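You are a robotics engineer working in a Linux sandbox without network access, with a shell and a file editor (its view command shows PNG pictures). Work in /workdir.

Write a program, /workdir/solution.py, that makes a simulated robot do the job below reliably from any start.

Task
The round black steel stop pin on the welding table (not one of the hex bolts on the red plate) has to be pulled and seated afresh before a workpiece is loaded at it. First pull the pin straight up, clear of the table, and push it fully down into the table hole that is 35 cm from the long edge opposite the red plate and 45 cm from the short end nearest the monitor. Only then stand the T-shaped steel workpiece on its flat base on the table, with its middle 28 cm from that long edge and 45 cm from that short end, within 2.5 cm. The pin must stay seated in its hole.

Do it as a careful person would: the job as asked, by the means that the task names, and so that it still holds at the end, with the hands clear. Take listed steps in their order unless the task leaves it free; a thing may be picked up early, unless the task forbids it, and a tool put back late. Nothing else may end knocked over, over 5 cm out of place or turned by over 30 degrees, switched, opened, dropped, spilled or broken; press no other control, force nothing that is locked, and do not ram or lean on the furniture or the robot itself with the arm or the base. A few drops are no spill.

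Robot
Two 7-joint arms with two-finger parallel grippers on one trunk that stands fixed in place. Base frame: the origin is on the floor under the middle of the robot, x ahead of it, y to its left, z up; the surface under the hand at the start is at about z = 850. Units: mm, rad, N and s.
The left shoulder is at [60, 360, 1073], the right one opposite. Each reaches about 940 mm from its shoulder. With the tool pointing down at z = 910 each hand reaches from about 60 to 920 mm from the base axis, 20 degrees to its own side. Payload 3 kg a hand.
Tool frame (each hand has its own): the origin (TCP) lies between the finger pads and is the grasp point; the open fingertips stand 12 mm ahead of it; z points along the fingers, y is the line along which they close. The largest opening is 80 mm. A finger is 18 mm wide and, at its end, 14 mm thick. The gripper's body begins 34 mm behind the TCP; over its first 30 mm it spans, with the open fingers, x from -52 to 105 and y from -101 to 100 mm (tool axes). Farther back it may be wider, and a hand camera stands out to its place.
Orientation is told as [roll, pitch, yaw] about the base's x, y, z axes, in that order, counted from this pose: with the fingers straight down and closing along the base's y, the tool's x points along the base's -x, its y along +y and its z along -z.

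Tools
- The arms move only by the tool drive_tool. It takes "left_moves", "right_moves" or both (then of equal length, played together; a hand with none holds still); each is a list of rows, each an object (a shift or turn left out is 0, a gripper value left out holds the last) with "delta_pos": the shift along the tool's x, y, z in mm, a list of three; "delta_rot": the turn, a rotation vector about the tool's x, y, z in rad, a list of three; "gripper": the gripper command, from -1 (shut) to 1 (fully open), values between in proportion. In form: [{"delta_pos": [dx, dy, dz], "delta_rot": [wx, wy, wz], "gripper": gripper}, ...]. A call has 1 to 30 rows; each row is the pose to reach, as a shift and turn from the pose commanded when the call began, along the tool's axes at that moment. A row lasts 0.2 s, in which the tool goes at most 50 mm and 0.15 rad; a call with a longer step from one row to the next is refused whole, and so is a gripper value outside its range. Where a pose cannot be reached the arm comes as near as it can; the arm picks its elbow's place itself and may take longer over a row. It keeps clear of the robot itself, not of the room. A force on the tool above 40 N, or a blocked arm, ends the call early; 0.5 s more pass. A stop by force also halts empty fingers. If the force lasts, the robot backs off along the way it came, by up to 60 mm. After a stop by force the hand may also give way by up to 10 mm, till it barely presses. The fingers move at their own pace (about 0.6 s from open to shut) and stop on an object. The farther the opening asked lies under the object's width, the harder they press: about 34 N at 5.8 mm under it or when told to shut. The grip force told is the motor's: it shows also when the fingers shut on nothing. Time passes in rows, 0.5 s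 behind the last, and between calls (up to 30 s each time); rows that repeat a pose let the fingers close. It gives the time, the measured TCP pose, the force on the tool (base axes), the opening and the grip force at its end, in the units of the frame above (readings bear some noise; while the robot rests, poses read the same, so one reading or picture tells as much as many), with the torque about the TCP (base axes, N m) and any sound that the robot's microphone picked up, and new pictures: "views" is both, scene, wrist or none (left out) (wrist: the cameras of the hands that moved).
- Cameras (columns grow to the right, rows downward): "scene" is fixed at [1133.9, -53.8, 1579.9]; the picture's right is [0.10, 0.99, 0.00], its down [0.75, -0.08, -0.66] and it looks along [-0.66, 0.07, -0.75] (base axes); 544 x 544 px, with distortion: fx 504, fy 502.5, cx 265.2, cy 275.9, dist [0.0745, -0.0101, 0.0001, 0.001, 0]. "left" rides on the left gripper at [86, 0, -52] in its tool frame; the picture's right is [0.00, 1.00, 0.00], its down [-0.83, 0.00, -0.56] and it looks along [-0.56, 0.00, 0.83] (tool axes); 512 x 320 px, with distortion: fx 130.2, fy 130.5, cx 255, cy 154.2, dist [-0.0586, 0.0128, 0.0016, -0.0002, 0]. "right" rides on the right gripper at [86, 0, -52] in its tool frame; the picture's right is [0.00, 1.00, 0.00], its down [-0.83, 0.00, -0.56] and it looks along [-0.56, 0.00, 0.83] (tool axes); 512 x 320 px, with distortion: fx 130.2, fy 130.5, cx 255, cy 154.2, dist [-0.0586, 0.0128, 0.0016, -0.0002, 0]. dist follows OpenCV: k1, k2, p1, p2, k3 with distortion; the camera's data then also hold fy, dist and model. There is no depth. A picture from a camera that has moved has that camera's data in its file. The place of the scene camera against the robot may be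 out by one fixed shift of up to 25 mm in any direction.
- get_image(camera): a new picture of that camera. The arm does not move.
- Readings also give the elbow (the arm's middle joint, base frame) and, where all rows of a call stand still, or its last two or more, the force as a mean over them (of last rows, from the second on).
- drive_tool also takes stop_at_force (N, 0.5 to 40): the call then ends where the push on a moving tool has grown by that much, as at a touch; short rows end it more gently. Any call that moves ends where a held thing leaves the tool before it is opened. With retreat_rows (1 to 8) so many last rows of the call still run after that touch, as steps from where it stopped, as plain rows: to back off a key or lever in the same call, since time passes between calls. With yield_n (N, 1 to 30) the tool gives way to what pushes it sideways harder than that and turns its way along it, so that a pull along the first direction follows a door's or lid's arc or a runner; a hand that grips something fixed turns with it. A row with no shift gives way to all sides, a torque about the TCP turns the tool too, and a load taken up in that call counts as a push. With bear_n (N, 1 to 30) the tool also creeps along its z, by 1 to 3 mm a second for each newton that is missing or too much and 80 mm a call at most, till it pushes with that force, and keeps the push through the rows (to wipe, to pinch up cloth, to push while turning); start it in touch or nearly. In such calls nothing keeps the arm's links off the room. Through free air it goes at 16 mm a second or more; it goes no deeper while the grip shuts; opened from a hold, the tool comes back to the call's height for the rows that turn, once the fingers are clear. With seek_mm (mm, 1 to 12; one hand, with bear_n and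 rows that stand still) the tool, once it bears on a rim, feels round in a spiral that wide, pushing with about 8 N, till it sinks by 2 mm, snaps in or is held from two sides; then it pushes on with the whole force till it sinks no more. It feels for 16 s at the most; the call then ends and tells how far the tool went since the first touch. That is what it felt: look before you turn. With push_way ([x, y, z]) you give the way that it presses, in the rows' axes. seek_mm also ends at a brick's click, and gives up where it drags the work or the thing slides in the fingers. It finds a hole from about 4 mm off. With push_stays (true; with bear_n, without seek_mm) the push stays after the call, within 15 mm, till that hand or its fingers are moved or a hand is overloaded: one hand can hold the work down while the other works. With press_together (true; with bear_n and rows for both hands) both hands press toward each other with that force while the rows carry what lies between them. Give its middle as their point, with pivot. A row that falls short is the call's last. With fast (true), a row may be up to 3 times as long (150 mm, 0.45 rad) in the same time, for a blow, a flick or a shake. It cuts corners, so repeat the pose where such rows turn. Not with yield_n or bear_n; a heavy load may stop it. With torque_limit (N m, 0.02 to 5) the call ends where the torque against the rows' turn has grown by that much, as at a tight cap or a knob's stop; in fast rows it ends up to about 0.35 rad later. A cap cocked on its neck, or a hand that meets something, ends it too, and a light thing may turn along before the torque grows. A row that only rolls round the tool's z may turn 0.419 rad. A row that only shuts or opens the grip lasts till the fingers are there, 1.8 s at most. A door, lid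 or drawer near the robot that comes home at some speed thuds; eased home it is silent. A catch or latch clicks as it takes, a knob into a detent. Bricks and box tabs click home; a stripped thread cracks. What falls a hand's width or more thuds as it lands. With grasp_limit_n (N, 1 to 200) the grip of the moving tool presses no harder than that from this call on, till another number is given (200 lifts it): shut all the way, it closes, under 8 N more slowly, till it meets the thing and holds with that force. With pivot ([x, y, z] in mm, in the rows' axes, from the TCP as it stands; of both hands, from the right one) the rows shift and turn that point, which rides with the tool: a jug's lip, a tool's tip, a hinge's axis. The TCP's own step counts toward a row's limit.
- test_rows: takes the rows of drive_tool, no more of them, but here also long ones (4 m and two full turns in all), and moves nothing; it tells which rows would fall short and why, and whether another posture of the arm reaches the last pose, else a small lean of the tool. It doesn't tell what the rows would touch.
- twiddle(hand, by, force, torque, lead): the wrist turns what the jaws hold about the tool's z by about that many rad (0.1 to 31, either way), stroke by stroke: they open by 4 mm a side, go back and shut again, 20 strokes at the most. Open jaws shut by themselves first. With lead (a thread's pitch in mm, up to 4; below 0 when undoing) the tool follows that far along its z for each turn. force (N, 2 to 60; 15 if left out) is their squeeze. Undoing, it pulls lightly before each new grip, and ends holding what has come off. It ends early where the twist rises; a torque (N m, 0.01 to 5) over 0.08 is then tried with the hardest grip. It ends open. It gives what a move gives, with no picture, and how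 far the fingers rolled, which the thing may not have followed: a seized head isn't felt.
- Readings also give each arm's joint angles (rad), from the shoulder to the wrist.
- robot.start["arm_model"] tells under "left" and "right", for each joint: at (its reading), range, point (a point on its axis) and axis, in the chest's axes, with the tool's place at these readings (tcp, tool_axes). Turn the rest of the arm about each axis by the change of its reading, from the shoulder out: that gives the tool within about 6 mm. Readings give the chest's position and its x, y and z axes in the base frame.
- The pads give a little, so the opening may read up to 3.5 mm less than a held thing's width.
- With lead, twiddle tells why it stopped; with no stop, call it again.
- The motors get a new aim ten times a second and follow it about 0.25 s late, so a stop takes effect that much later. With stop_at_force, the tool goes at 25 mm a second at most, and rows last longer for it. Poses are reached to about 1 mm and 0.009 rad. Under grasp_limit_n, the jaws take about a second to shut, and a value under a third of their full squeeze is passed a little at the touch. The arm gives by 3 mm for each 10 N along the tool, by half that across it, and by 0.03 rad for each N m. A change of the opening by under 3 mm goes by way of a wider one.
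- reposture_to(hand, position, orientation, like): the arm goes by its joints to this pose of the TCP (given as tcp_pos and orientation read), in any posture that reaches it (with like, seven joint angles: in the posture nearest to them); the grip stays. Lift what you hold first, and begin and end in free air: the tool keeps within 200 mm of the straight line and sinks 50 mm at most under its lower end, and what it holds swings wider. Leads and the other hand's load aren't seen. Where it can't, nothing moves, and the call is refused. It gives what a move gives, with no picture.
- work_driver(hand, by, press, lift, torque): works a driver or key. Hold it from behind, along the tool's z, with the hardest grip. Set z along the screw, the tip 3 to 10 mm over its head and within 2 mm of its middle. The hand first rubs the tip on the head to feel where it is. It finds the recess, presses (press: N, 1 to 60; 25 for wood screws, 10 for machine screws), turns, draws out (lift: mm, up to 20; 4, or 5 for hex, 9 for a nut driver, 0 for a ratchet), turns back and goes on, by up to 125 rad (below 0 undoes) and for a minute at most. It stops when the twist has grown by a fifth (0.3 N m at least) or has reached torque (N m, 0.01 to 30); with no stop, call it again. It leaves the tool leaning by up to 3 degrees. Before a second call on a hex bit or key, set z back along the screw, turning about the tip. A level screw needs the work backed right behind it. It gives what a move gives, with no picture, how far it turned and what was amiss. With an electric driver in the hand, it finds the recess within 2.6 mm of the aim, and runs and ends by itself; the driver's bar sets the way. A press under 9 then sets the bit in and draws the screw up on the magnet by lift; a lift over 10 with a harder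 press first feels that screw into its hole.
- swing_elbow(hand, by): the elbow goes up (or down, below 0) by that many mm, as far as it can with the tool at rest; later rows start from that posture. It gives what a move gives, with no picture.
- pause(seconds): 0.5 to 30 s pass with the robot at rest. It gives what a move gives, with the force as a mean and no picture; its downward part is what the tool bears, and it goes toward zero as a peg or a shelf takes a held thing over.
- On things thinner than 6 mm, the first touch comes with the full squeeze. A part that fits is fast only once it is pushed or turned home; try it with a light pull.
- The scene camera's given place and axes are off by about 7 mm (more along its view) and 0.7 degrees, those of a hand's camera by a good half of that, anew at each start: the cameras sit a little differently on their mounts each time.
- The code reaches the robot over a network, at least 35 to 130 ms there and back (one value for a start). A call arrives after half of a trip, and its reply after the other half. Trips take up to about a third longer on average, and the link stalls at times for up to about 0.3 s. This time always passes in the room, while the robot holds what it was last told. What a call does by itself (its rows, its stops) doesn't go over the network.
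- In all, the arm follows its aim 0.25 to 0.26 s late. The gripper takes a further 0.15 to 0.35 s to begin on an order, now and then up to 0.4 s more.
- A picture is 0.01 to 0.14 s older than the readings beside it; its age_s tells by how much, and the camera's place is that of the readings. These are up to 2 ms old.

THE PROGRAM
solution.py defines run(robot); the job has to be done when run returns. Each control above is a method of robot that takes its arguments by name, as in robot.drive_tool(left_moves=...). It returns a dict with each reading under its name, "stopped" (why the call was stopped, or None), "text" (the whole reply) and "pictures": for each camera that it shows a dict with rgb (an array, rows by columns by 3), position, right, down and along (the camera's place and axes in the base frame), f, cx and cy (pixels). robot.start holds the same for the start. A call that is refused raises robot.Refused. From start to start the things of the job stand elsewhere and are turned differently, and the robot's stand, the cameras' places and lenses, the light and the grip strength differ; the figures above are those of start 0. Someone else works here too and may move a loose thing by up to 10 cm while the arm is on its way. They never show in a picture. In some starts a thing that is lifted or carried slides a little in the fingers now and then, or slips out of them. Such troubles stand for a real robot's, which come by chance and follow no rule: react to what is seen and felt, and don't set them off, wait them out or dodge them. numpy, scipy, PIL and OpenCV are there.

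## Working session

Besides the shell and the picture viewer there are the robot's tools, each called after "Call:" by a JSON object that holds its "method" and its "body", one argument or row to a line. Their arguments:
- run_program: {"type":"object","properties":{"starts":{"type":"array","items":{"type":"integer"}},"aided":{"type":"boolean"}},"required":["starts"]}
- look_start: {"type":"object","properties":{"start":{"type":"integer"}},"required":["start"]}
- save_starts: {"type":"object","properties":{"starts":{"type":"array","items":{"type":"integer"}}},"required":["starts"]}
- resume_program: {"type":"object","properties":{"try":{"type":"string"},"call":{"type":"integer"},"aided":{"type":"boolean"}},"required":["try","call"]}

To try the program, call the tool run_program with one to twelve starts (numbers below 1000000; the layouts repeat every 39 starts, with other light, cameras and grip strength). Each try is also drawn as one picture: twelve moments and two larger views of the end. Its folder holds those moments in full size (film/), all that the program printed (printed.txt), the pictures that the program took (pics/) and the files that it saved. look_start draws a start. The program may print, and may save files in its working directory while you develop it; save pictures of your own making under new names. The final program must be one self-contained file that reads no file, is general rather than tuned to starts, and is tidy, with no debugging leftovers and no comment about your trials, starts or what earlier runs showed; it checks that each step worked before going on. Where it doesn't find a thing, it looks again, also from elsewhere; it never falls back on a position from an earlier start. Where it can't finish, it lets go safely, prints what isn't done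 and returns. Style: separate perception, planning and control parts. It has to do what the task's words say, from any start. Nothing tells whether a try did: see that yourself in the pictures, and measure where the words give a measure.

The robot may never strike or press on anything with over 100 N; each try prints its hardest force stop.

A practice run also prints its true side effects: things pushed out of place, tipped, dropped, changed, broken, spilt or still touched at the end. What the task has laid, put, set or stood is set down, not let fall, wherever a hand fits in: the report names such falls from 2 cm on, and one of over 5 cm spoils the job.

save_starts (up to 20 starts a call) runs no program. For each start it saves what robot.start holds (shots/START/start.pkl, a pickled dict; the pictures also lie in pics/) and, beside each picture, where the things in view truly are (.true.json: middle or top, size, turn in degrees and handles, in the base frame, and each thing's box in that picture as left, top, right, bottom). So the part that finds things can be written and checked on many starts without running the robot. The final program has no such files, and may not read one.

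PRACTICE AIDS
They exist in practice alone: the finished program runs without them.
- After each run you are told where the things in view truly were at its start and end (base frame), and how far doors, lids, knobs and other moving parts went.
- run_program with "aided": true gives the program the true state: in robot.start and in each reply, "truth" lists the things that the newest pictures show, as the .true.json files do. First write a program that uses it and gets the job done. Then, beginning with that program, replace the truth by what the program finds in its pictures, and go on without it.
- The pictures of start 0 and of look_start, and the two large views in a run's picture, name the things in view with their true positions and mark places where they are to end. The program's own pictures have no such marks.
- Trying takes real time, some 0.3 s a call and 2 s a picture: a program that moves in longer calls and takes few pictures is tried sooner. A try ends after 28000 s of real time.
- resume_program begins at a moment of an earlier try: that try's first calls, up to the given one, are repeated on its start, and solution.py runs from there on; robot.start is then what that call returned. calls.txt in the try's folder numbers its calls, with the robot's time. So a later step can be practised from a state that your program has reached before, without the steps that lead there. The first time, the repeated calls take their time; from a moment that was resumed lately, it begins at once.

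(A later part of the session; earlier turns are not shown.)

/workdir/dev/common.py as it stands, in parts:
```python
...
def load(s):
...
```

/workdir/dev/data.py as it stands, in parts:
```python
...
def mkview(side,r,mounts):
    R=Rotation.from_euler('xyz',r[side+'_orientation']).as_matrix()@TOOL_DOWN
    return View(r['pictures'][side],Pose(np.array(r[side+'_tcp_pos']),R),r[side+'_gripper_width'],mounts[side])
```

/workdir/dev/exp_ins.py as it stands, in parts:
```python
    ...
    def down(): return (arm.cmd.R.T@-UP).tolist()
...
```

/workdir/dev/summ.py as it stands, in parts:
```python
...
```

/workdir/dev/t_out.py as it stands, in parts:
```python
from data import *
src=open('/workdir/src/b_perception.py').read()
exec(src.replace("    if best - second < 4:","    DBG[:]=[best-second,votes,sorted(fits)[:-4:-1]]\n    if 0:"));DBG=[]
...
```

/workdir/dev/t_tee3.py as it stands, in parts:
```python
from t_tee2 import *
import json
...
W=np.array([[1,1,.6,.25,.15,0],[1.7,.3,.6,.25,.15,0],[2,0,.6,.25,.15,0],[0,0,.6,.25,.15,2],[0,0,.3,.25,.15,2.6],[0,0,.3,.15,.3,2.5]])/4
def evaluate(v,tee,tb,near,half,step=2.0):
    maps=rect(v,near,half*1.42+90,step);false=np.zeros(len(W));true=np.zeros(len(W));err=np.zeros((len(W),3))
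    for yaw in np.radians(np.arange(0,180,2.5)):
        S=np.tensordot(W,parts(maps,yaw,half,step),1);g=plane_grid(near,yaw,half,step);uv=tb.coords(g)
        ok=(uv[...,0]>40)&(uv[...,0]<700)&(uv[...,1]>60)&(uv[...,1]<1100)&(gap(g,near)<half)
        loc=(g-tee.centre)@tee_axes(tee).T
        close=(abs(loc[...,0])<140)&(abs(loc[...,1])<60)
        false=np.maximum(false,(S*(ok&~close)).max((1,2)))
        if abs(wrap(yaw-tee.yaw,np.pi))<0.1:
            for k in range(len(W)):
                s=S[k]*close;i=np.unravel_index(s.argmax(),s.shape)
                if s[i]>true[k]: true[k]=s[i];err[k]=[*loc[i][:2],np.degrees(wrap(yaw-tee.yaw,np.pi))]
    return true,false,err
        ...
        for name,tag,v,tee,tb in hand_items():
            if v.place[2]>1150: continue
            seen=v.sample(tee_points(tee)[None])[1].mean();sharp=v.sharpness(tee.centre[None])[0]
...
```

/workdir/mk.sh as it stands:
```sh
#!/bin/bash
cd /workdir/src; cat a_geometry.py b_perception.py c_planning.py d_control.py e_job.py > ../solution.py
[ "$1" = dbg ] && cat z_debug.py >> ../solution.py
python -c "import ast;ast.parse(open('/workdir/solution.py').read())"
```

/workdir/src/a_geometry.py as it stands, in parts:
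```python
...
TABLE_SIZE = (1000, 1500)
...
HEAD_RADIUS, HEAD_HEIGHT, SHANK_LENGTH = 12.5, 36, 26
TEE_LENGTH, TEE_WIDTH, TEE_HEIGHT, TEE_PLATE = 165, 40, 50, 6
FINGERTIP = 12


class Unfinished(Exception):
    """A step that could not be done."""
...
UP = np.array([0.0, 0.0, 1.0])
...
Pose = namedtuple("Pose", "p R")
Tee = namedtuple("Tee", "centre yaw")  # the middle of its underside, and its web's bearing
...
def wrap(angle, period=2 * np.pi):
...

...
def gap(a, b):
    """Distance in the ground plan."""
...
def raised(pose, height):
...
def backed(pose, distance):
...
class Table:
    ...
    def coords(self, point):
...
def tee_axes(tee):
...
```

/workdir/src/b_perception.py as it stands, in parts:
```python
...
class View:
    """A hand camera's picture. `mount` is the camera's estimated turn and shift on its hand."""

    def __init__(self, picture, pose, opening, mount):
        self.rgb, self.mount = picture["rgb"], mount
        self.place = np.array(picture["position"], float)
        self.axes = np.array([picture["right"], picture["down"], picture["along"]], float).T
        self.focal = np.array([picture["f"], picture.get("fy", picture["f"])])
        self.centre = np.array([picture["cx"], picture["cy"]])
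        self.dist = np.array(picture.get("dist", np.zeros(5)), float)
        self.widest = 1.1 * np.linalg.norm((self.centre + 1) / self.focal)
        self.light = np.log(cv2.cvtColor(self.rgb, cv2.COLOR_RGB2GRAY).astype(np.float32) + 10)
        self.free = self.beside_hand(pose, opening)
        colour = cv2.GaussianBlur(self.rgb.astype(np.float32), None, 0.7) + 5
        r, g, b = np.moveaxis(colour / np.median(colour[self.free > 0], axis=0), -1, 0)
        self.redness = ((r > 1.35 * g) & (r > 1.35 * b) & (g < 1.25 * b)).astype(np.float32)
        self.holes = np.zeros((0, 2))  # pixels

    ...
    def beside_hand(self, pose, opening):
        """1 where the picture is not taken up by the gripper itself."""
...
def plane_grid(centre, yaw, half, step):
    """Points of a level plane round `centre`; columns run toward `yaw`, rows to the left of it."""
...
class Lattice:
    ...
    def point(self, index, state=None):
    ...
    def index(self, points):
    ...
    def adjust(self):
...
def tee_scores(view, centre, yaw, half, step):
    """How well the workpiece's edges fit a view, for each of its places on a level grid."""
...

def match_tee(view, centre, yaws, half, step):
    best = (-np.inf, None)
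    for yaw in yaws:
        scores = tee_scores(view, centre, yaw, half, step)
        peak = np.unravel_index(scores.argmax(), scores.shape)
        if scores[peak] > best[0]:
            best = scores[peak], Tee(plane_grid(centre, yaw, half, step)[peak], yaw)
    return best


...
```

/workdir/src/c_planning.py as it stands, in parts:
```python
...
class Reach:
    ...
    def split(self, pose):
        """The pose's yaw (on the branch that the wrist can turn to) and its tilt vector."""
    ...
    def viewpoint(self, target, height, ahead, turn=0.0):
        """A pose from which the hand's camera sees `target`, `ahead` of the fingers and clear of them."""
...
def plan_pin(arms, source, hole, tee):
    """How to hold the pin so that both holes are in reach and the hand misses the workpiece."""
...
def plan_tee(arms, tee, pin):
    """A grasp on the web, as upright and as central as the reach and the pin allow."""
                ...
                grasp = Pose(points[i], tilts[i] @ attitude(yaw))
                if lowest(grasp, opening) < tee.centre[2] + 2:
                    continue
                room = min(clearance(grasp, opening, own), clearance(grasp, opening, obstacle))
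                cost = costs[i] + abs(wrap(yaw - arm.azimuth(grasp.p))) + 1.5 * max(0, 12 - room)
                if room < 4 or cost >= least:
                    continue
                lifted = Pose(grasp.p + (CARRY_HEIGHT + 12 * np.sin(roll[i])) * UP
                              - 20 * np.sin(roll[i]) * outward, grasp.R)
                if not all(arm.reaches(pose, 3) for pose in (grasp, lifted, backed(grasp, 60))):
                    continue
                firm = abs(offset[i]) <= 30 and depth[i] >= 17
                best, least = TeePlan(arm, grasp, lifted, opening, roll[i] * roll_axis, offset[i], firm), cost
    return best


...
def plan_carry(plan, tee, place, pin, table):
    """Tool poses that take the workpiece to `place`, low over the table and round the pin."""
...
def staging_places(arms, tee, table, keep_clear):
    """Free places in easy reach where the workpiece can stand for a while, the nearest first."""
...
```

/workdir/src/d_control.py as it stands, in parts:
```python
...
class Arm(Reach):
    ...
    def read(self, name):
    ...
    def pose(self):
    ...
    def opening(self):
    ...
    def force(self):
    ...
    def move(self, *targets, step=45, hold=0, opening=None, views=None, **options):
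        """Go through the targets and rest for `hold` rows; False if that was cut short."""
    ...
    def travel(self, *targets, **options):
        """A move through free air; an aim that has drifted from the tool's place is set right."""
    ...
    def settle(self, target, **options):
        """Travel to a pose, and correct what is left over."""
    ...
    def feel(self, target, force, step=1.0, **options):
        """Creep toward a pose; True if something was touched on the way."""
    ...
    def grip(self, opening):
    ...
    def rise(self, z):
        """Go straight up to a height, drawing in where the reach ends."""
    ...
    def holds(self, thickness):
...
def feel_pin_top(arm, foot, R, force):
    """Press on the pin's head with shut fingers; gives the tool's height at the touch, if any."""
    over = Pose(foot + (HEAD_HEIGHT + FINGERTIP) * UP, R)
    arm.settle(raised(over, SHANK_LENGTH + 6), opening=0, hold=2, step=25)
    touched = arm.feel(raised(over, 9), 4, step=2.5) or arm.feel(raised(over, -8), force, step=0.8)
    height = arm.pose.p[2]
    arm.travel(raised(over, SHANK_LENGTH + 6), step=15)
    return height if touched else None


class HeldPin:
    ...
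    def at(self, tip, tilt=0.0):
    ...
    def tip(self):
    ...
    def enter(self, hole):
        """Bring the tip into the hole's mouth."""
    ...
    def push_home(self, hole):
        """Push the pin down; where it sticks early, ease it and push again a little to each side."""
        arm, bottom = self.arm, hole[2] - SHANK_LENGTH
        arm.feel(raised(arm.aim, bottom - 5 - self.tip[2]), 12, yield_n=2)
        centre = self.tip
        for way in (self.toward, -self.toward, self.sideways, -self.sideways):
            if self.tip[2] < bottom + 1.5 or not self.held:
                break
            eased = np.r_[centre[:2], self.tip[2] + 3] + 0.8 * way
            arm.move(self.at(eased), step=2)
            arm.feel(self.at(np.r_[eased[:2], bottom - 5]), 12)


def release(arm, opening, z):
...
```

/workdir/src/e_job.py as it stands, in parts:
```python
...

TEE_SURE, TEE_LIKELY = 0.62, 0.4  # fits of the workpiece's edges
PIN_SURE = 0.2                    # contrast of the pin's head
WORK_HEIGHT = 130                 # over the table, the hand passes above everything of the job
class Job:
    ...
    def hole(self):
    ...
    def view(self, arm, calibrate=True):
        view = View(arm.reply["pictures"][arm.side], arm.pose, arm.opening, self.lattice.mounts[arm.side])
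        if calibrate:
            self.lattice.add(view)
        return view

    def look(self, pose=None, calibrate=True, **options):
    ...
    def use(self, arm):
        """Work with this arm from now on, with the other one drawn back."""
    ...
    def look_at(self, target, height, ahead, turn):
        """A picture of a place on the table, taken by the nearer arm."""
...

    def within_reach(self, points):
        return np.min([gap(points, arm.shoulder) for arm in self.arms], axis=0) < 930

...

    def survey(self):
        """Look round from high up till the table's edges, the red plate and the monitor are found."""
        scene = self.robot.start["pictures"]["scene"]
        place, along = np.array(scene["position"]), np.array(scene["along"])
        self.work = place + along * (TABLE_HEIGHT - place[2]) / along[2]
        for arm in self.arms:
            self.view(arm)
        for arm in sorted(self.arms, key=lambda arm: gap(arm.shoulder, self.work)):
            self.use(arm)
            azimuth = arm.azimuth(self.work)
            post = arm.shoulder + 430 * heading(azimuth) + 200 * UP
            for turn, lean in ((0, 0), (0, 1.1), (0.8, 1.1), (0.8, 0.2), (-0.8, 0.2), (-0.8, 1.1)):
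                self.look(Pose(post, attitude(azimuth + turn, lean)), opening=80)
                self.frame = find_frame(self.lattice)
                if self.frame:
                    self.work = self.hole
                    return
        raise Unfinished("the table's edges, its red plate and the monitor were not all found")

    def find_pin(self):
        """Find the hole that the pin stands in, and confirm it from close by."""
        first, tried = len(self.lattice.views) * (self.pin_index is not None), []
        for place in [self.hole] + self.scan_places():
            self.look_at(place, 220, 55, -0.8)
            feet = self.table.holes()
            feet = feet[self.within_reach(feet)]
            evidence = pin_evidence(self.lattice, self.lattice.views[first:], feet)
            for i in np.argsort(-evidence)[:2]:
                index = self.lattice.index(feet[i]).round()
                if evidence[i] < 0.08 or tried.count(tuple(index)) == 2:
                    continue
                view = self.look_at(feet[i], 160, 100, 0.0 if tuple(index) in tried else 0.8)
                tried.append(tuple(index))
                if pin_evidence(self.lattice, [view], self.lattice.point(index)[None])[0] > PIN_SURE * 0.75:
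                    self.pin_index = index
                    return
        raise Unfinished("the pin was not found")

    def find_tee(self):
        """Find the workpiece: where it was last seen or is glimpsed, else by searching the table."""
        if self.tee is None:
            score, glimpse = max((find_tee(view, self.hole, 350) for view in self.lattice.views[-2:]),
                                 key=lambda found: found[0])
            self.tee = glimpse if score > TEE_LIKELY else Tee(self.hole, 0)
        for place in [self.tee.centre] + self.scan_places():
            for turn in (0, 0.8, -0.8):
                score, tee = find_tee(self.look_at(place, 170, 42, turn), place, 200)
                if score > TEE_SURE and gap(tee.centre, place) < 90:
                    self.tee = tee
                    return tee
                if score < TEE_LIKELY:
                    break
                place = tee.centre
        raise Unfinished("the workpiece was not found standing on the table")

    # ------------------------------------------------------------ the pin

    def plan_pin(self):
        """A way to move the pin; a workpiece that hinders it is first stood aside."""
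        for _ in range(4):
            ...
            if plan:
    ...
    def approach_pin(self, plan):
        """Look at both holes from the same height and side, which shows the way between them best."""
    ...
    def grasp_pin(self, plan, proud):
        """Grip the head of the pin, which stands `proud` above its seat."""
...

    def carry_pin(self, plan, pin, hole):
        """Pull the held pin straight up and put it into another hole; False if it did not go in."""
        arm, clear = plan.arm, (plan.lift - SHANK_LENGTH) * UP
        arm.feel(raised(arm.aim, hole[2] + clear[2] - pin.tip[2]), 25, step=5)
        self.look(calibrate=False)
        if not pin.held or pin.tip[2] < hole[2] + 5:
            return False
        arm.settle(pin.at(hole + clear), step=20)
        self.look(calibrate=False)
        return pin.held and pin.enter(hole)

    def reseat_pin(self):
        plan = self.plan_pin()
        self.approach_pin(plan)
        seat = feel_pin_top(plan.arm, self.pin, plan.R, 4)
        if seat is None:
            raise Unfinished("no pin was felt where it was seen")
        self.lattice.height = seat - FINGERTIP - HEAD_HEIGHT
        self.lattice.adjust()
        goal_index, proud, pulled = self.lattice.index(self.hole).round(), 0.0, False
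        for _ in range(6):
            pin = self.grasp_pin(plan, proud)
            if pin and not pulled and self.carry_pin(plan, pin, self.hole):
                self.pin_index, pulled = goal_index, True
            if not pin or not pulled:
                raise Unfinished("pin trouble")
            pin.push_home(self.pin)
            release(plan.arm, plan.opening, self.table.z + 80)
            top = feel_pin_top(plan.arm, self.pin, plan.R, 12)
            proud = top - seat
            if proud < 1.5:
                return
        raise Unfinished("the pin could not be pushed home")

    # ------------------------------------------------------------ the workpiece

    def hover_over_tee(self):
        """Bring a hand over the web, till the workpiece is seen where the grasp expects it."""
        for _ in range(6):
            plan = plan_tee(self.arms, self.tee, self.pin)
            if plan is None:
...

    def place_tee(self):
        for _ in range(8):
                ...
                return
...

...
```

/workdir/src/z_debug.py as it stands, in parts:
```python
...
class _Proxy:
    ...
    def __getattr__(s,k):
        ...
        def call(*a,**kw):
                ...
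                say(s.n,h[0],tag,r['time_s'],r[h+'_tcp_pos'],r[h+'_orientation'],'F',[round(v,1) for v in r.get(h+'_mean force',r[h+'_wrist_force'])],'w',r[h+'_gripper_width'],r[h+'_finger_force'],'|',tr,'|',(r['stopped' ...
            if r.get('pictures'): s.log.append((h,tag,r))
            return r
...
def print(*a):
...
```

```bash
cd /workdir/dev && python - <<'EOF'
import pickle,numpy as np
np.set_printoptions(precision=2,suppress=True)
for r in pickle.load(open('res_scene.pkl','rb')):
    if r[5][3]-r[6][3]<0.3: print(r[0],round(r[3],2),r[5],r[6])
EOF
sed -i 's/^from t_tee2 import \*/from t_tee2 import *\ncv2.setNumThreads(1)/; s/def evaluate(v,tee,tb,near,half,step=2.0)/def evaluate(v,tee,tb,near,half,step=2.5)/; s/for yaw in np.radians(np.arange(0,180,2.5))/for yaw in np.radians(np.arange(0,180,3))/' t_tee3.py
sed -i 's/            if v.place\[2\]>1150: continue/            if v.place[2]>1150 or (name[:3]=="016" and name[-2:] not in("07","85")): continue/' t_tee3.py
OMP_NUM_THREADS=1 OPENBLAS_NUM_THREADS=1 timeout 560 python t_tee3.py hand
```

```text
13 0.88 [0.9  0.89 0.89 0.9  0.89 0.87] [0.63 0.62 0.62 0.63 0.76 0.74]
219 127 379.4202826023102
true pct
[0.54 0.44 0.4  0.5  0.5  0.5 ]
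[0.56 0.51 0.48 0.52 0.56 0.54]
[0.65 0.61 0.59 0.63 0.66 0.66]
[0.76 0.73 0.72 0.75 0.79 0.8 ]
false
[0.47 0.41 0.39 0.44 0.43 0.44]
[0.51 0.44 0.42 0.47 0.47 0.48]
[0.54 0.49 0.48 0.52 0.53 0.49]
err
[[4.4  4.33 4.33 4.4  4.4  4.33]
 [2.81 2.75 2.82 2.75 2.75 2.75]
 [1.   1.   1.   1.   1.   1.  ]]
[[11.22 11.22 11.22 11.22 36.04 36.04]
 [ 4.31  4.42  4.42  4.42  4.14  4.14]
 [ 2.    2.    2.    2.    2.    2.  ]]
```

```bash
cd /workdir && python - <<'EOF'
p='src/b_perception.py';s=open(p).read()
s=s.replace('''    """A hand camera's picture. `mount` is the camera's estimated turn and shift on its hand."""

    def __init__(self, picture, pose, opening, mount):
        self.rgb, self.mount = picture["rgb"], mount
''','''    """A picture. `mount` is the camera's estimated turn and shift; `hand` its hand's pose and opening."""

    def __init__(self, picture, mount, hand=None):
        self.rgb, self.mount = picture["rgb"], mount
''')
s=s.replace("self.free = self.beside_hand(pose, opening)","self.free = self.beside_hand(*hand) if hand else np.ones_like(self.light)")
old=s[s.index("def match_tee("):]
new='''def match_tee(view, centre, yaws, half, step, allowed):
    best = (-np.inf, None)
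    for yaw in yaws:
        places = plane_grid(centre, yaw, half, step)
        scores = tee_scores(view, centre, yaw, half, step) * allowed(places)
        peak = np.unravel_index(scores.argmax(), scores.shape)
        if scores[peak] > best[0]:
            best = scores[peak], Tee(places[peak], yaw)
    return best


def find_tee(view, near, radius, allowed):
    """How well the standing workpiece fits a view, and where, at the allowed places round `near`."""
    _, tee = match_tee(view, near, np.radians(np.arange(0, 180, 3)), radius, 2.5, allowed)
    return match_tee(view, tee.centre, tee.yaw + np.radians(np.arange(-3, 3.1, 0.5)), 14, 1.0, allowed)
'''
s=s.replace(old,new);open(p,'w').write(s)

p='src/a_geometry.py';s=open(p).read()
s+='''

def same_tee(a, b, along, across):
    """Whether two places of the workpiece agree, within so much along and across its web."""
    shift = abs(tee_axes(a)[:2] @ (a.centre - b.centre))
    return (shift < (along, across)).all() and abs(wrap(a.yaw - b.yaw, np.pi)) < across / 75
'''
open(p,'w').write(s)

p='src/c_planning.py';s=open(p).read()
s=s.replace("- 20 * np.sin(roll[i]) * outward","- 50 * np.sin(roll[i]) * outward")
open(p,'w').write(s)

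p='dev/data.py';s=open(p).read()
s=s.replace("View(r['pictures'][side],Pose(np.array(r[side+'_tcp_pos']),R),r[side+'_gripper_width'],mounts[side])","View(r['pictures'][side],mounts[side],(Pose(np.array(r[side+'_tcp_pos']),R),r[side+'_gripper_width']))")
open(p,'w').write(s)

p='src/e_job.py';s=open(p).read()
s=s.replace("TEE_SURE, TEE_LIKELY = 0.62, 0.4  # fits of the workpiece's edges\nPIN_SURE = 0.2                    # contrast of the pin's head",
"TEE_SURE, TEE_LIKELY = 0.66, 0.4  # fits of the workpiece's edges\nPIN_SURE, PIN_LIKELY = 0.15, 0.08  # evidence for the pin's head")
s=s.replace('''        view = View(arm.reply["pictures"][arm.side], arm.pose, arm.opening, self.lattice.mounts[arm.side])''',
'''        view = View(arm.reply["pictures"][arm.side], self.lattice.mounts[arm.side], (arm.pose, arm.opening))''')
old=s[s.index("    def within_reach("):s.index("    def survey(")]
new='''    def workable(self, points):
        """Which points lie on the table, in reach and away from the torch at the red plate."""
        u, v = np.moveaxis(self.table.coords(points), -1, 0)
        on_table = (u > 30) & (v > 30) & (u < TABLE_SIZE[0] - 30) & (v < TABLE_SIZE[1] - 30)
        in_reach = np.min([gap(points, arm.shoulder) for arm in self.arms], axis=0) < 980
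        return on_table & in_reach & ~((u > TORCH_CORNER[0]) & (v > TORCH_CORNER[1]))

    def scan_places(self):
        """Places from which the workable part of the table can be searched, the nearest first."""
        places = self.table.point(*np.array(list(product((200, 420), (200, 450, 700, 950)))).T)
        return sorted(places[self.workable(places)], key=lambda place: gap(place, self.hole))

'''
s=s.replace(old,new)
s=s.replace("feet = feet[self.within_reach(feet)]","feet = feet[self.workable(feet)]")
s=s.replace("evidence[i] < 0.08","evidence[i] < PIN_LIKELY").replace("> PIN_SURE * 0.75","> PIN_SURE")
old=s[s.index("    def find_tee("):s.index("    # ------------------------------------------------------------ the pin")]
new='''    def glimpse_tee(self, reply):
        """Roughly where the fixed camera shows the workpiece."""
        return find_tee(View(reply["pictures"]["scene"], np.zeros(6)), self.hole, 400, self.workable)[1].centre

    def tee_places(self):
        """Places at which to look for the workpiece, the likeliest first."""
        yield self.tee.centre if self.tee else self.glimpse_tee(self.robot.start)
        self.use(None)
        yield self.glimpse_tee(self.robot.get_image(camera="scene"))
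        yield from self.scan_places()

    def find_tee(self):
        """Find the workpiece. A weak fit counts only if it stays put, as a reflection would not."""
        for place in self.tee_places():
            last = None
            for turn in (0, 0.8, -0.8):
                score, tee = find_tee(self.look_at(place, 170, 42, turn), place, 170, self.workable)
                if score < TEE_LIKELY or score < TEE_SURE and last and not same_tee(tee, last, 80, 8):
                    break
                if score > TEE_SURE and gap(tee.centre, place) < 90 or last and same_tee(tee, last, 8, 4):
                    self.tee = tee
                    return tee
                last, place = tee, tee.centre
        raise Unfinished("the workpiece was not found standing on the table")

'''
s=s.replace(old,new)
old=s[s.index("    def carry_pin("):s.index("    def place_tee(")]
new='''    def carry_pin(self, plan, pin, hole):
        """Pull the held pin straight up and put it into another hole; False if it did not go in."""
        arm, clear = plan.arm, (plan.lift - SHANK_LENGTH) * UP
        arm.feel(raised(arm.aim, hole[2] + clear[2] - pin.tip[2]), 25, step=5)
        self.look(calibrate=False)
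        if not pin.held or pin.tip[2] < hole[2] + 5:
            return False
        for _ in range(4):
            if not arm.feel(pin.at(hole + clear), 4, step=5) or not pin.held:
                break
            self.look(calibrate=False)
            pin.offset = pin.offset - 8 * UP
            arm.travel(raised(arm.aim, 8), step=5)
        arm.settle(pin.at(hole + clear), step=5)
        self.look(calibrate=False)
        return pin.held and pin.enter(hole)

    def reseat_pin(self):
        plan = self.plan_pin()
        self.approach_pin(plan)
        seat = feel_pin_top(plan.arm, self.pin, plan.R, 4)
        if seat is None:
            raise Unfinished("no pin was felt where it was seen")
        self.lattice.height = seat - FINGERTIP - HEAD_HEIGHT
        self.lattice.adjust()
        goal_index, proud, pulled = self.lattice.index(self.hole).round(), 0.0, False
        for _ in range(6):
            pin = self.grasp_pin(plan, proud)
            if pin and not pulled and self.carry_pin(plan, pin, self.hole):
                self.pin_index, pulled = goal_index, True
            if not pin or not pulled:
                self.look(calibrate=False)
                raise Unfinished("pin trouble")
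            pin.push_home(self.pin)
            release(plan.arm, plan.opening, self.table.z + 80)
            top = feel_pin_top(plan.arm, self.pin, plan.R, 12)
            proud = top - seat
            if proud < 1.5:
                return
        raise Unfinished("the pin could not be pushed home")

    # ------------------------------------------------------------ the workpiece

    def hover_over_tee(self):
        """Bring a hand over the web, till the workpiece is seen where the grasp expects it."""
        for _ in range(6):
            plan = plan_tee(self.arms, self.tee, self.pin)
            if plan is None:
                raise Unfinished("the workpiece is out of reach")
            hover = backed(plan.grasp, 60)
            if plan.arm is not self.arm or gap(self.arm.pose.p, hover.p) > 25:
                self.use(plan.arm)
                plan.arm.rise(self.table.z + WORK_HEIGHT)
                if gap(plan.arm.pose.p, hover.p) > 150:
                    self.look(plan.arm.viewpoint(self.tee.centre, 170, 42), opening=80)
            view = self.look(hover, opening=plan.opening, step=30)
            score, tee = find_tee(view, self.tee.centre, 60, self.workable)
            if score > TEE_LIKELY and same_tee(tee, self.tee, 6, 3):
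                return plan
            self.tee = tee if score > TEE_SURE else self.find_tee()
        return None

    def lift_tee(self, plan):
        """Grip the web and lift; True if the workpiece's weight then hangs in the fingers."""
        arm, hover = plan.arm, backed(plan.grasp, 60)
        arm.settle(hover)
        if arm.feel(plan.grasp, 6, step=4):
            arm.travel(hover, step=15)
            return False
        arm.grip(0)
        arm.move(plan.lifted, step=5, hold=4)
        if arm.opening > TEE_PLATE / 2 and arm.force[2] < -TEE_WEIGHT / 2:
            return True
        self.set_down_tee()
        return False

    def set_down_tee(self):
        arm, table = self.arm, self.table
        arm.feel(raised(arm.aim, table.z + 2 * FINGERTIP - arm.aim.p[2]), TEE_WEIGHT + 2.5)
        self.tee = Tee(np.r_[arm.pose.p[:2], table.z], self.tee.yaw)
        release(arm, 36, table.z + WORK_HEIGHT)

    def route_tee(self, plan, goal, keep_clear):
        """The way to `goal`, or, without one or without a firm grasp, to a free place."""
        places = [goal] * bool(goal and plan.firm) + list(staging_places(self.arms, self.tee, self.table, keep_clear))
        routes = (plan_carry(plan, self.tee, place, self.pin, self.table) for place in places)
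        return next(filter(None, routes), None)

    def move_tee(self, goal, keep_clear):
        """Carry the workpiece along its route; where it slips or meets something it is set down."""
        plan = self.hover_over_tee()
        if plan is None:
            return
        route = self.route_tee(plan, goal, keep_clear)
        if route is None:
            raise Unfinished("there is no way to carry the workpiece past the pin")
        if not self.lift_tee(plan):
            return
        if not plan.arm.holds(TEE_PLATE):  # pinched askew, so it has not rolled with the hand
            route = self.route_tee(plan._replace(roll=np.zeros(3), firm=False), goal, keep_clear) or []
        plan.arm.move(*route, step=5, stop_at_force=5)
        self.set_down_tee()

'''
s=s.replace(old,new)
open(p,'w').write(s)
p='src/a_geometry.py';s=open(p).read()
s=s.replace("FINGERTIP = 12\n","TEE_WEIGHT = 6.4\nTORCH_CORNER = (580, 700)  # on the table beyond this, the torch and its hose are in the way\nFINGERTIP = 12\n")
open(p,'w').write(s)
p='src/z_debug.py';s=open(p).read()
s=s.replace("            if r.get('pictures'): s.log.append((h,tag,r))","            if h in r.get('pictures',{}): s.log.append((h,tag,r))")
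open(p,'w').write(s)
EOF
./mk.sh dbg; grep -n "def use" -A9 src/e_job.py
```

```text
51:    def use(self, arm):
52-        """Work with this arm from now on, with the other one drawn back."""
53-        self.arm = arm
54-        for other in self.arms:
55-            rest = Pose(other.shoulder + [360, np.sign(other.shoulder[1]) * 40, 110], attitude(0))
56-            if other is not arm and gap(other.pose.p, self.work) < 700 and gap(other.pose.p, rest.p) > 20:
57-                other.rise(TABLE_HEIGHT + WORK_HEIGHT)
58-                other.travel(rest)
59-
60-    def look_at(self, target, height, ahead, turn):
```

Call:
{"method": "run_program", "body": {
  "starts": [81,83,91],
  "aided": true
}}

```text
start 81: the program ran to its end; ended at 195 s after 68 calls; force stops 0; side effects: none; picture: runs/018_start81/film.png
truly, at the start (base frame, mm): steel stop pin middle [750.0, 300.0, 855.0], turned 180.0 degrees; fifth row seventh column table hole top [750.0, 100.0, 824.0], turned 180.0 degrees; tacked steel tee middle [919.0, 48.0, 875.0], turned 180.0 degrees; welding table middle [900.0, -200.0, 425.0], turned 180.0 degrees
truly, at the end (base frame, mm): steel stop pin middle [750.0, 100.0, 855.0], turned 179.0 degrees; fifth row seventh column table hole top [750.0, 100.0, 824.0], turned 180.0 degrees; tacked steel tee middle [679.0, 99.0, 875.0], turned -180.0 degrees; welding table middle [900.0, -200.0, 425.0], turned 180.0 degrees; pliers handle middle [525.0, -589.0, 856.0], turned to -0.0 degrees (shut 24.0, open 0.0); welding pliers middle [541.0, -616.0, 857.0], turned -173.0 degrees
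truly, parts that move: pliers handle turns from 24 (shut) to 0 (open) degrees: -0 at the start, -0 to -0 on the way, -0 at the end
ok

start 83: the program ran to its end; ended at 204 s after 77 calls; force stops 0; side effects: none; picture: runs/018_start83/film.png
truly, at the start (base frame, mm): steel stop pin middle [200.0, -800.0, 855.0], turned 90.0 degrees; fifth row seventh column table hole top [0.0, -800.0, 824.0], turned 90.0 degrees; tacked steel tee middle [7.0, -1061.0, 875.0], turned 90.0 degrees; welding table middle [-300.0, -950.0, 425.0], turned 90.0 degrees
truly, at the end (base frame, mm): steel stop pin middle [0.0, -800.0, 855.0], turned 95.0 degrees; fifth row seventh column table hole top [0.0, -800.0, 824.0], turned 90.0 degrees; tacked steel tee middle [-2.0, -731.0, 875.0], turned 90.0 degrees; welding table middle [-300.0, -950.0, 425.0], turned 90.0 degrees
ok

start 91: the program ran to its end; ended at 117 s after 49 calls; force stops 0; side effects: none; picture: runs/018_start91/film.png
truly, at the start (base frame, mm): steel stop pin middle [750.0, 250.0, 855.0], turned 180.0 degrees; fifth row seventh column table hole top [750.0, 50.0, 824.0], turned 180.0 degrees; tacked steel tee middle [936.0, -131.0, 875.0], turned 180.0 degrees; welding table middle [900.0, -250.0, 425.0], turned 180.0 degrees
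truly, at the end (base frame, mm): steel stop pin middle [750.0, 50.0, 855.0], turned -180.0 degrees; fifth row seventh column table hole top [750.0, 50.0, 824.0], turned 180.0 degrees; tacked steel tee middle [936.0, -131.0, 875.0], turned 180.0 degrees; welding table middle [900.0, -250.0, 425.0], turned 180.0 degrees
EXCEPTION tion.py", line 1089, in reseat_pin
    proud = top - seat
            ~~~~^~~~~~
TypeError: unsupported operand type(s) for -: 'NoneType' and 'float'
```

```bash
cd /workdir && cat > dev/show.py <<'EOF'
import sys,re
d,a,b=sys.argv[1],int(sys.argv[2]),int(sys.argv[3]);on=False
for l in open(f'/workdir/runs/{d}/dbg.txt'):
    m=re.match(r'(\d+) ',l)
    if m: on=a<=int(m.group(1))<=b
    if on:
        l=l.rstrip().replace(', ',',').replace('stopped in row','STOP').replace(' (right hand)','').replace(' (left hand)','').replace('the force on the tool changed by as much as was asked','touch')
        l=re.sub(r'touch.*','touch',l);l=re.sub(r':\d+/','/',l)
        if len(sys.argv)>4: l=re.sub(r' ?'+{'pin':'tee','tee':'pin'}[sys.argv[4]]+r'\[[^ ]*','',l)
        print(l[:210])
EOF
python dev/summ.py 018; python dev/show.py 018_start91 14 49 pin
```

```text
81 fr 2 pin 0.29,0.21 hook 1 push 1 top 898.3,898.4 tee .85,.70,.68,.72,.78,.76,.88
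83 fr 2 pin 0.39,0.38 hook 1 push 1 top 898.4,898.3 tee .94,.95,.83,.92,.83,.91,.86,.84,.85
91 fr 2 pin 0.51,0.42 hook 1 push 1 top 898.2,None tee .86,.80
14 l g/feel_pin_top/feel 45.7 [750.7,250.5,906.0] [-0.002,0.005,-0.423] F [0.5,-0.3,1.0] w 0.1 14.8 | pin[750,250,855],180.0,0 |
15 l g/feel_pin_top/feel 49.1 [750.8,250.7,898.2] [-0.002,0.005,-0.423] F [-0.7,-0.6,-0.3] w 0.1 15.3 | pin[750,250,855],180.0,0 | STOP 14: touch
16 l g/feel_pin_top/travel 50.2 [751.0,249.7,931.3] [-0.002,-0.005,-0.417] F [0.4,-0.4,0.7] w 0.1 14.8 | pin[750,250,855],180.0,0 |
   # feel_pin_top 898.2
17 l grasp_pin/settle/travel 51.7 [752.7,250.8,909.8] [0.006,0.003,-0.422] F [0.1,0.1,-0.1] w 44.0 0.0 | pin[750,250,855],180.0,0 |
18 l grasp_pin/settle/travel 52.7 [752.4,250.0,911.0] [-0.004,0.004,-0.423] F [-0.3,-0.8,0.6] w 44.0 0.0 | pin[750,250,855],180.0,0 |
19 l reseat_pin/grasp_pin/feel 56.0 [753.8,248.6,871.4] [-0.004,0.004,-0.423] F [-0.4,0.6,-0.2] w 44.0 0.0 | pin[750,250,855],180.0,0 |
20 l reseat_pin/grasp_pin/grip 57.6 [753.0,248.6,871.6] [-0.004,0.002,-0.423] F [-0.4,-0.7,0.1] w 24.7 21.3 | pin[750,250,855],180.0,0 |
21 l reseat_pin/carry_pin/feel 60.0 [752.3,248.4,914.8] [-0.004,0.004,-0.423] F [-0.7,0.7,-2.2] w 24.7 20.7 | pin[750,250,898],-180.0,1 |
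22 l carry_pin/look/travel 61.1 [752.6,248.8,914.7] [-0.004,0.004,-0.423] F [0.1,-0.2,-1.6] w 24.7 20.8 | pin[750,250,898],-180.0,1 |
23 l reseat_pin/carry_pin/feel 67.7 [753.3,100.9,915.7] [-0.002,-0.005,-0.422] F [0.4,-0.6,-2.2] w 24.7 21.3 | pin[751,102,899],-180.0,1 |
24 l reseat_pin/carry_pin/feel 70.3 [753.2,50.1,914.5] [-0.002,-0.007,-0.422] F [-0.1,-0.6,-1.5] w 24.7 20.7 | pin[750,51,898],-180.0,1 |
25 l carry_pin/settle/travel 71.0 [753.0,50.0,915.4] [-0.004,-0.007,-0.422] F [0.0,-0.1,-1.9] w 24.7 21.0 | pin[750,51,899],-180.0,1 |
26 l carry_pin/look/travel 72.2 [752.9,50.0,915.3] [-0.004,-0.007,-0.422] F [0.1,0.1,-1.5] w 24.7 20.9 | pin[750,51,899],-180.0,1 |
27 l carry_pin/enter/feel 77.0 [752.9,50.5,897.6] [-0.002,-0.005,-0.422] F [0.7,0.3,0.6] w 24.7 21.4 | pin[750,52,881],-180.0,1 | STOP 21: touch
28 l enter/hook/travel 78.1 [754.0,50.4,902.4] [0.002,0.005,-0.422] F [0.5,0.3,-1.0] w 24.7 20.5 | pin[751,52,886],-180.0,1 |
29 l hook/settle/travel 79.4 [757.0,56.0,903.5] [-0.258,-0.003,-0.424] F [0.0,-0.2,-1.8] w 24.7 21.4 | pin[753,53,888],179.0,15 |
30 l hook/settle/travel 80.4 [757.6,58.3,901.8] [-0.263,-0.003,-0.417] F [-0.2,-0.3,-1.1] w 24.7 21.0 | pin[753,56,886],180.0,15 |
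31 l hook/settle/travel 81.3 [755.2,56.6,901.0] [-0.264,0.005,-0.426] F [0.2,-0.2,-1.3] w 24.7 20.8 | pin[751,54,885],179.0,15 |
32 l carry_pin/enter/hook 82.8 [755.4,56.7,901.2] [-0.264,0.005,-0.426] F [-0.1,0.0,-1.7] w 24.7 21.2 | pin[751,54,885],179.0,15 |
33 l enter/hook/feel 85.2 [756.8,57.7,895.6] [-0.262,-0.005,-0.419] F [3.1,0.7,-0.7] w 24.7 20.9 | pin[752,55,880],180.0,15 | STOP 9: touch
34 l carry_pin/enter/hook 88.8 [758.5,60.6,893.5] [-0.304,0.018,-0.424] F [-0.8,-2.5,3.4] w 24.7 20.6 | pin[754,57,878],179.0,17 |
35 l carry_pin/enter/straighten 89.9 [756.2,57.4,895.0] [-0.201,-0.006,-0.422] F [-2.3,-2.0,5.9] w 24.7 21.0 | pin[752,55,879],180.0,12 |
36 l carry_pin/enter/straighten 91.1 [754.9,54.6,895.0] [-0.131,-0.005,-0.424] F [0.1,-1.6,4.9] w 24.7 21.1 | pin[751,54,879],180.0,8 |
37 l carry_pin/enter/straighten 92.2 [754.0,52.7,895.1] [-0.087,-0.003,-0.424] F [1.7,-1.5,2.3] w 24.7 20.7 | pin[751,52,879],180.0,6 |
38 l carry_pin/enter/straighten 93.4 [753.4,50.5,893.9] [-0.04,0.005,-0.424] F [-2.1,-1.8,2.5] w 24.7 19.9 | pin[750,51,877],180.0,3 |
39 l carry_pin/enter/straighten 94.6 [752.5,48.8,892.7] [0.004,0.002,-0.424] F [-0.2,-1.4,-1.6] w 24.7 20.6 | pin[750,50,876],180.0,1 |
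40 l carry_pin/enter/straighten 95.8 [752.5,48.7,890.1] [0.006,0.002,-0.424] F [-0.7,-0.5,-1.6] w 24.7 21.9 | pin[750,50,874],180.0,1 |
41 l reseat_pin/push_home/feel 101.1 [752.7,48.5,871.4] [0.006,0.003,-0.424] F [-1.4,0.1,7.1] w 24.7 20.7 | pin[750,50,855],180.0,0 |
42 l reseat_pin/release/grip 103.7 [752.6,48.5,871.4] [0.006,0.003,-0.424] F [0.2,0.2,0.1] w 43.6 0.1 | pin[750,50,855],180.0,0 |
43 l release/rise/travel 104.9 [752.7,47.2,925.3] [0.006,0.002,-0.424] F [-0.3,-0.4,-0.8] w 43.6 0.2 | pin[750,50,855],180.0,0 |
44 l feel_pin_top/settle/travel 106.0 [753.0,50.1,930.0] [-0.003,0.002,-0.424] F [0.2,-0.3,0.1] w 0.0 15.9 | pin[750,50,855],180.0,0 |
45 l feel_pin_top/settle/travel 107.0 [750.4,50.3,930.8] [0.002,-0.003,-0.417] F [-1.2,-0.3,0.6] w 0.0 16.1 | pin[750,50,855],180.0,0 |
46 l feel_pin_top/settle/travel 108.0 [752.4,50.8,930.9] [0.002,0.002,-0.423] F [-1.2,-0.6,-0.3] w 0.0 15.5 | pin[750,50,855],180.0,0 |
47 l g/feel_pin_top/feel 110.5 [751.6,50.9,907.6] [0.002,0.002,-0.423] F [0.2,-0.1,0.5] w 0.0 16.1 | pin[750,50,855],180.0,0 |
48 l g/feel_pin_top/feel 115.5 [752.0,51.1,898.3] [0.0,-0.001,-0.424] F [-1.0,-1.5,9.7] w 0.0 15.6 | pin[750,50,855],-180.0,0 |
49 l g/feel_pin_top/travel 116.7 [750.6,50.0,930.5] [0.002,0.002,-0.424] F [-0.3,1.1,-0.1] w 0.0 16.2 | pin[750,50,855],-180.0,0 |
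   # feel_pin_top None
Traceback (most recent call last):
  File "solution.py",line 1204,in run
    try: _run(p)
         ~~~~^^^
  File "solution.py",line 1176,in run
    job.run()
    ~~~~~~~^^
  File "solution.py",line 914,in run
    self.reseat_pin()
    ~~~~~~~~~~~~~~~^^
  File "solution.py",line 1089,in reseat_pin
    proud = top - seat
            ~~~~^~~~~~
TypeError: unsupported operand type(s) for -: 'NoneType' and 'float'
```

```bash
cd /workdir && python dev/show.py 018_start83 40 77 tee | grep -v "hover\|look_at\|settle"; echo; python dev/show.py 018_start81 38 68 tee | grep -v "hover\|look_at\|settle"
```

```text
40 r g/feel_pin_top/feel 98.9 [1.8,-802.5,898.3] [0.002,0.003,-1.703] F [-0.1,-0.4,-0.6] w 0.0 25.1 | tee[7,-1061,875],90.0,0 | STOP 17: touch
41 r g/feel_pin_top/travel 100.0 [1.5,-801.8,929.7] [0.002,0.003,-1.702] F [0.0,0.5,0.6] w 0.0 25.7 | tee[7,-1061,875],90.0,0 |
   # feel_pin_top 898.3
   # find_tee 0.83 [    6.9 -1062.7   849.6] 0.0
   # plan_tee right roll 0 off 0 open 44 firm True
   # find_tee 0.92 [    7.9 -1061.7   849.6] 0.0
46 r move_tee/lift_tee/feel 114.4 [6.5,-1062.5,883.7] [0.002,0.001,3.138] F [-0.2,-1.1,-0.1] w 44.1 0.2 | tee[7,-1061,875],90.0,0 |
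47 r move_tee/lift_tee/grip 116.1 [6.5,-1062.4,883.5] [0.0,0.002,-3.14] F [-0.0,1.0,0.3] w 6.1 36.7 | tee[7,-1062,875],90.0,0 |
48 r place_tee/move_tee/lift_tee 118.3 [6.0,-1062.6,900.8] [0.002,0.002,-3.14] F [0.2,-0.3,-6.7] w 6.1 37.4 | tee[7,-1063,892],90.0,0 |
49 r run/place_tee/move_tee 121.7 [-54.0,-1062.9,901.7] [0.003,0.002,-3.14] F [-0.8,-0.4,1.0] w 7.9 0.4 | tee[-55,-1064,875],90.0,0 | STOP 14: touch
50 r move_tee/set_down_tee/feel 123.5 [-53.9,-1062.3,901.5] [0.002,0.002,-3.14] F [-0.4,0.5,-0.1] w 6.0 37.4 | tee[-55,-1062,875],90.0,0 | STOP 6: touch
51 r set_down_tee/release/grip 125.1 [-52.9,-1062.4,901.6] [0.002,0.002,-3.14] F [-0.1,0.2,0.2] w 35.9 0.1 | tee[-55,-1062,875],90.0,0 |
52 r release/rise/travel 126.6 [-53.7,-1062.3,980.3] [0.002,0.002,-3.14] F [-0.1,-0.1,-0.1] w 35.9 0.1 | tee[-55,-1062,875],90.0,0 |
   # find_tee 0.83 [  -51.4 -1064.3   849.7] 0.0
   # plan_tee right roll 0 off 0 open 44 firm True
   # find_tee 0.91 [  -54.9 -1063.3   849.7] 0.5
57 r move_tee/lift_tee/feel 140.9 [-51.6,-1064.7,880.6] [0.0,0.003,-3.136] F [-0.4,-0.8,-1.1] w 43.8 0.0 | tee[-55,-1062,875],90.0,0 |
58 r move_tee/lift_tee/grip 142.5 [-51.6,-1064.4,880.7] [-0.004,0.003,-3.138] F [-0.3,-0.2,0.4] w 6.0 36.3 | tee[-55,-1065,875],90.0,0 |
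59 r place_tee/move_tee/lift_tee 144.7 [-51.6,-1064.8,898.8] [0.0,0.004,-3.136] F [-0.1,0.2,-6.4] w 6.0 36.7 | tee[-55,-1065,893],90.0,0 |
60 r run/place_tee/move_tee 151.2 [-135.0,-1000.7,898.8] [0.0,0.005,-3.136] F [0.3,-0.4,-7.3] w 6.0 36.9 | tee[-138,-1001,893],90.0,0 |
61 r run/place_tee/move_tee 157.8 [-134.3,-851.3,899.3] [0.0,0.004,-3.136] F [1.2,0.0,-6.3] w 6.0 36.4 | tee[-137,-852,894],90.0,0 |
62 r run/place_tee/move_tee 159.7 [-134.6,-826.8,899.9] [0.0,0.004,-3.136] F [0.4,0.8,0.1] w 9.9 0.0 | tee[-138,-825,875],90.0,0 | STOP 7: touch
63 r move_tee/set_down_tee/feel 161.3 [-134.4,-826.1,899.2] [0.0,0.004,-3.138] F [-0.1,0.6,0.5] w 5.9 37.4 | tee[-138,-826,875],90.0,0 | STOP 5: touch
64 r set_down_tee/release/grip 162.8 [-134.4,-826.1,899.2] [0.0,0.004,-3.138] F [0.1,-0.1,0.1] w 35.9 0.1 | tee[-138,-826,875],90.0,0 |
65 r release/rise/travel 164.2 [-135.4,-825.8,978.4] [0.001,0.004,-3.138] F [-0.2,-0.2,-0.7] w 35.9 0.0 | tee[-138,-826,875],90.0,0 |
   # find_tee 0.86 [-135.9 -827.6  849.7] 0.0
   # plan_tee right roll 0 off 0 open 44 firm True
   # find_tee 0.84 [-138.4 -826.6  849.7] 0.5
69 r move_tee/lift_tee/feel 177.4 [-137.0,-827.7,881.2] [-0.002,-0.003,3.142] F [-0.2,-0.3,0.6] w 43.9 0.0 | tee[-138,-826,875],90.0,0 |
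70 r move_tee/lift_tee/grip 179.2 [-137.0,-827.6,881.1] [0.0,-0.003,3.142] F [0.1,0.1,0.7] w 6.1 37.2 | tee[-138,-827,875],90.0,0 |
71 r place_tee/move_tee/lift_tee 181.3 [-137.2,-827.7,898.8] [-0.002,-0.004,-3.142] F [0.3,-0.0,-6.5] w 6.1 36.8 | tee[-139,-828,893],90.0,0 |
72 r run/place_tee/move_tee 187.9 [-93.6,-731.0,899.5] [-0.002,-0.004,-3.142] F [-0.9,0.9,-6.6] w 6.1 36.9 | tee[-95,-731,893],90.0,0 |
73 r run/place_tee/move_tee 192.3 [-0.6,-730.6,898.1] [-0.002,-0.004,-3.142] F [-0.2,0.1,-5.5] w 6.1 37.1 | tee[-2,-731,892],90.0,0 |
74 r move_tee/set_down_tee/feel 197.5 [-0.6,-730.4,881.7] [-0.002,-0.004,-3.142] F [-0.1,0.5,-6.0] w 6.1 37.2 | tee[-2,-730,875],90.0,0 | STOP 24: touch
75 r set_down_tee/release/grip 199.1 [-0.5,-730.4,880.5] [-0.002,-0.004,-3.142] F [0.1,0.0,-0.3] w 35.8 0.1 | tee[-2,-731,875],90.0,0 |
76 r release/rise/travel 200.5 [-0.0,-730.7,980.9] [-0.002,-0.004,-3.142] F [-0.2,0.0,-0.5] w 35.8 0.1 | tee[-2,-731,875],90.0,0 |
   # find_tee 0.85 [  -1.6 -732.9  849.7] 0.0
   # RESULT The pin is seated in its hole and the workpiece stands at it.

39 l g/feel_pin_top/feel 98.5 [749.8,99.3,907.1] [-0.002,0.002,-0.358] F [-1.2,-0.4,-0.2] w 0.1 26.7 | tee[919,48,875],180.0,0 |
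40 l g/feel_pin_top/feel 103.8 [749.8,99.3,898.4] [-0.002,0.002,-0.358] F [0.0,0.5,0.2] w 0.1 26.6 | tee[919,48,875],180.0,0 | STOP 22: touch
41 l g/feel_pin_top/travel 105.1 [748.9,99.9,930.5] [-0.002,0.002,-0.358] F [0.9,0.2,0.6] w 0.1 27.9 | tee[919,48,875],180.0,0 |
   # feel_pin_top 898.4
   # find_tee 0.68 [919.1  47.5 851. ] 90.0
   # plan_tee left roll 30 off 20 open 60 firm False
   # find_tee 0.72 [918.1  48.5 851. ] 90.5
46 l move_tee/lift_tee/feel 119.5 [909.2,68.2,891.6] [0.545,-0.246,-1.714] F [-0.6,0.1,-0.2] w 60.0 0.0 | tee[919,48,875],180.0,0 |
47 l move_tee/lift_tee/grip 121.3 [907.2,67.2,900.4] [0.532,-0.239,-1.711] F [-3.0,0.6,7.6] w 7.1 33.8 | tee[916,47,881],179.0,24 |
48 l place_tee/move_tee/lift_tee 124.1 [883.7,68.0,914.0] [0.539,-0.243,-1.712] F [-0.2,0.1,-6.4] w 5.7 35.3 | tee[894,48,895],-180.0,30 |
49 l run/place_tee/move_tee 130.8 [782.1,-42.3,914.7] [0.066,-0.283,-1.589] F [0.2,0.6,-6.7] w 5.7 34.7 | tee[784,-63,893],-180.0,4 |
50 l run/place_tee/move_tee 132.3 [768.2,-57.5,914.5] [0.004,-0.285,-1.573] F [0.0,-0.5,-6.0] w 5.7 34.8 | tee[768,-78,893],180.0,0 |
51 l move_tee/set_down_tee/feel 137.8 [768.4,-57.0,896.7] [0.002,-0.283,-1.573] F [-0.5,0.1,-4.4] w 5.7 35.4 | tee[768,-78,875],180.0,0 | STOP 25: touch
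52 l set_down_tee/release/grip 139.4 [768.9,-56.9,896.6] [0.0,-0.283,-1.573] F [-0.1,-0.1,-0.9] w 36.0 0.1 | tee[769,-77,875],180.0,0 |
53 l release/rise/travel 141.0 [768.4,-56.8,981.1] [0.0,-0.283,-1.573] F [0.2,0.2,0.2] w 36.0 0.0 | tee[769,-77,875],180.0,0 |
   # find_tee 0.78 [769.4 -78.  851. ] 90.0
   # plan_tee right roll 0 off 0 open 44 firm True
   # find_tee 0.76 [767.9 -78.5 851. ] 89.5
59 r move_tee/lift_tee/feel 161.9 [769.1,-78.3,882.8] [0.005,0.002,1.574] F [0.1,0.2,-0.2] w 44.0 0.0 | tee[769,-77,875],180.0,0 |
60 r move_tee/lift_tee/grip 163.7 [769.1,-78.3,882.9] [0.003,0.0,1.574] F [-1.1,-0.1,0.4] w 6.3 34.8 | tee[769,-77,875],-180.0,0 |
61 r place_tee/move_tee/lift_tee 165.9 [769.4,-79.0,900.6] [0.003,0.0,1.574] F [-0.2,0.1,-6.5] w 6.3 35.1 | tee[769,-78,893],-180.0,0 |
62 r run/place_tee/move_tee 172.6 [678.5,-29.9,900.7] [0.003,0.0,1.574] F [0.3,-0.2,-7.3] w 6.3 35.2 | tee[679,-29,893],-180.0,0 |
63 r run/place_tee/move_tee 178.4 [678.9,98.0,901.0] [0.003,0.0,1.574] F [0.8,-0.5,-6.0] w 6.3 35.3 | tee[679,99,893],-180.0,0 |
64 r move_tee/set_down_tee/feel 183.9 [678.1,97.7,883.2] [0.001,-0.001,1.574] F [0.6,-0.4,-5.0] w 6.2 36.9 | tee[678,99,875],-180.0,0 | STOP 24: touch
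65 r set_down_tee/release/grip 185.5 [678.2,97.5,883.2] [0.0,-0.001,1.574] F [-0.1,-0.3,-0.9] w 36.1 0.1 | tee[679,99,875],-180.0,0 |
66 r release/rise/travel 186.9 [677.7,97.5,981.2] [0.0,-0.001,1.574] F [1.3,1.8,-1.3] w 36.1 0.2 | tee[679,99,875],-180.0,0 |
   # find_tee 0.88 [679.1  98.7 850.9] 90.5
   # RESULT The pin is seated in its hole and the workpiece stands at it.
```

```bash
cd /workdir && sed -i 's/arm.feel(raised(over, -8), force, step=0.8)/arm.feel(raised(over, -4 - force), force, step=0.8)/; s/arm.feel(raised(arm.aim, bottom - 5 - self.tip\[2\]), 12, yield_n=2)/arm.feel(raised(arm.aim, bottom - 12 - self.tip[2]), 12, yield_n=2)/; s/arm.feel(self.at(np.r_\[eased\[:2\], bottom - 5\]), 12)/arm.feel(self.at(np.r_[eased[:2], bottom - 12]), 12)/' src/d_control.py && ./mk.sh dbg && cat > dev/summ.py <<'EOF'
import sys,glob,re,os
for d in sorted(glob.glob(f'/workdir/runs/{sys.argv[1]}*'),key=lambda d:int(d.split('start')[-1])):
    L=open(d+'/dbg.txt').read().split('\n');ev=[]
    n=lambda k:sum(k in l for l in L)
    tees=[l.split()[2] for l in L if '# find_tee' in l];pins=[l.split('[')[1].split()[0].strip(']') for l in L if '# pin_evidence' in l]
    tops=[l.split()[-1] for l in L if '# feel_pin_top' in l];off=None
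    for l in L:
        if not re.match(r'\d+ ',l): continue
        tag=l.split()[2];k=l.split()[0]
        if 'passed its limit' in l: ev.append('40N@'+k+':'+tag.split('/')[-2])
        elif 'stopped in' in l and 'changed by as much' not in l: ev.append('STOP@'+k+':'+l.split('): ')[-1][:40])
        elif 'stopped in' in l and (tag.endswith('move_tee') or 'carry_pin:' in tag or 'lift_tee:' in tag or 'grasp_pin:' in tag): ev.append('touch@'+k+':'+re.sub(r':\d+','',tag).split('/',1)[1])
        m=re.search(r'pin\[(-?\d+), (-?\d+), (\d+)\],[-\d.]+,(\d+)',l);z=re.search(r'\[[-\d.]+, [-\d.]+, ([\d.]+)\]',l)
        if m and re.search('carry_pin|enter',tag):
            o=float(z.group(1))-int(m.group(3))
            if off is not None and o-off>3.5: ev.append('pinslide@%s:%.0f'%(k,o-off))
            off=o
    print(d.split('start')[-1],'fr',n('# find_frame'),'pin',','.join(pins),'hook',sum(bool(re.search(r'hook:\d+/feel',l)) for l in L),'push',n('push_home'),'top',','.join(tops),'tee',','.join(t[1:] for t in tees),*ev)
EOF
python dev/summ.py 018
```

```text
81 fr 2 pin 0.29,0.21 hook 0 push 1 top 898.3,898.4 tee .85,.70,.68,.72,.78,.76,.88 touch@22:enter/feel
83 fr 2 pin 0.39,0.38 hook 0 push 1 top 898.4,898.3 tee .94,.95,.83,.92,.83,.91,.86,.84,.85 touch@23:enter/feel touch@49:place_tee/move_tee touch@62:place_tee/move_tee
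91 fr 2 pin 0.51,0.42 hook 0 push 1 top 898.2,None tee .86,.80 touch@27:enter/feel
```

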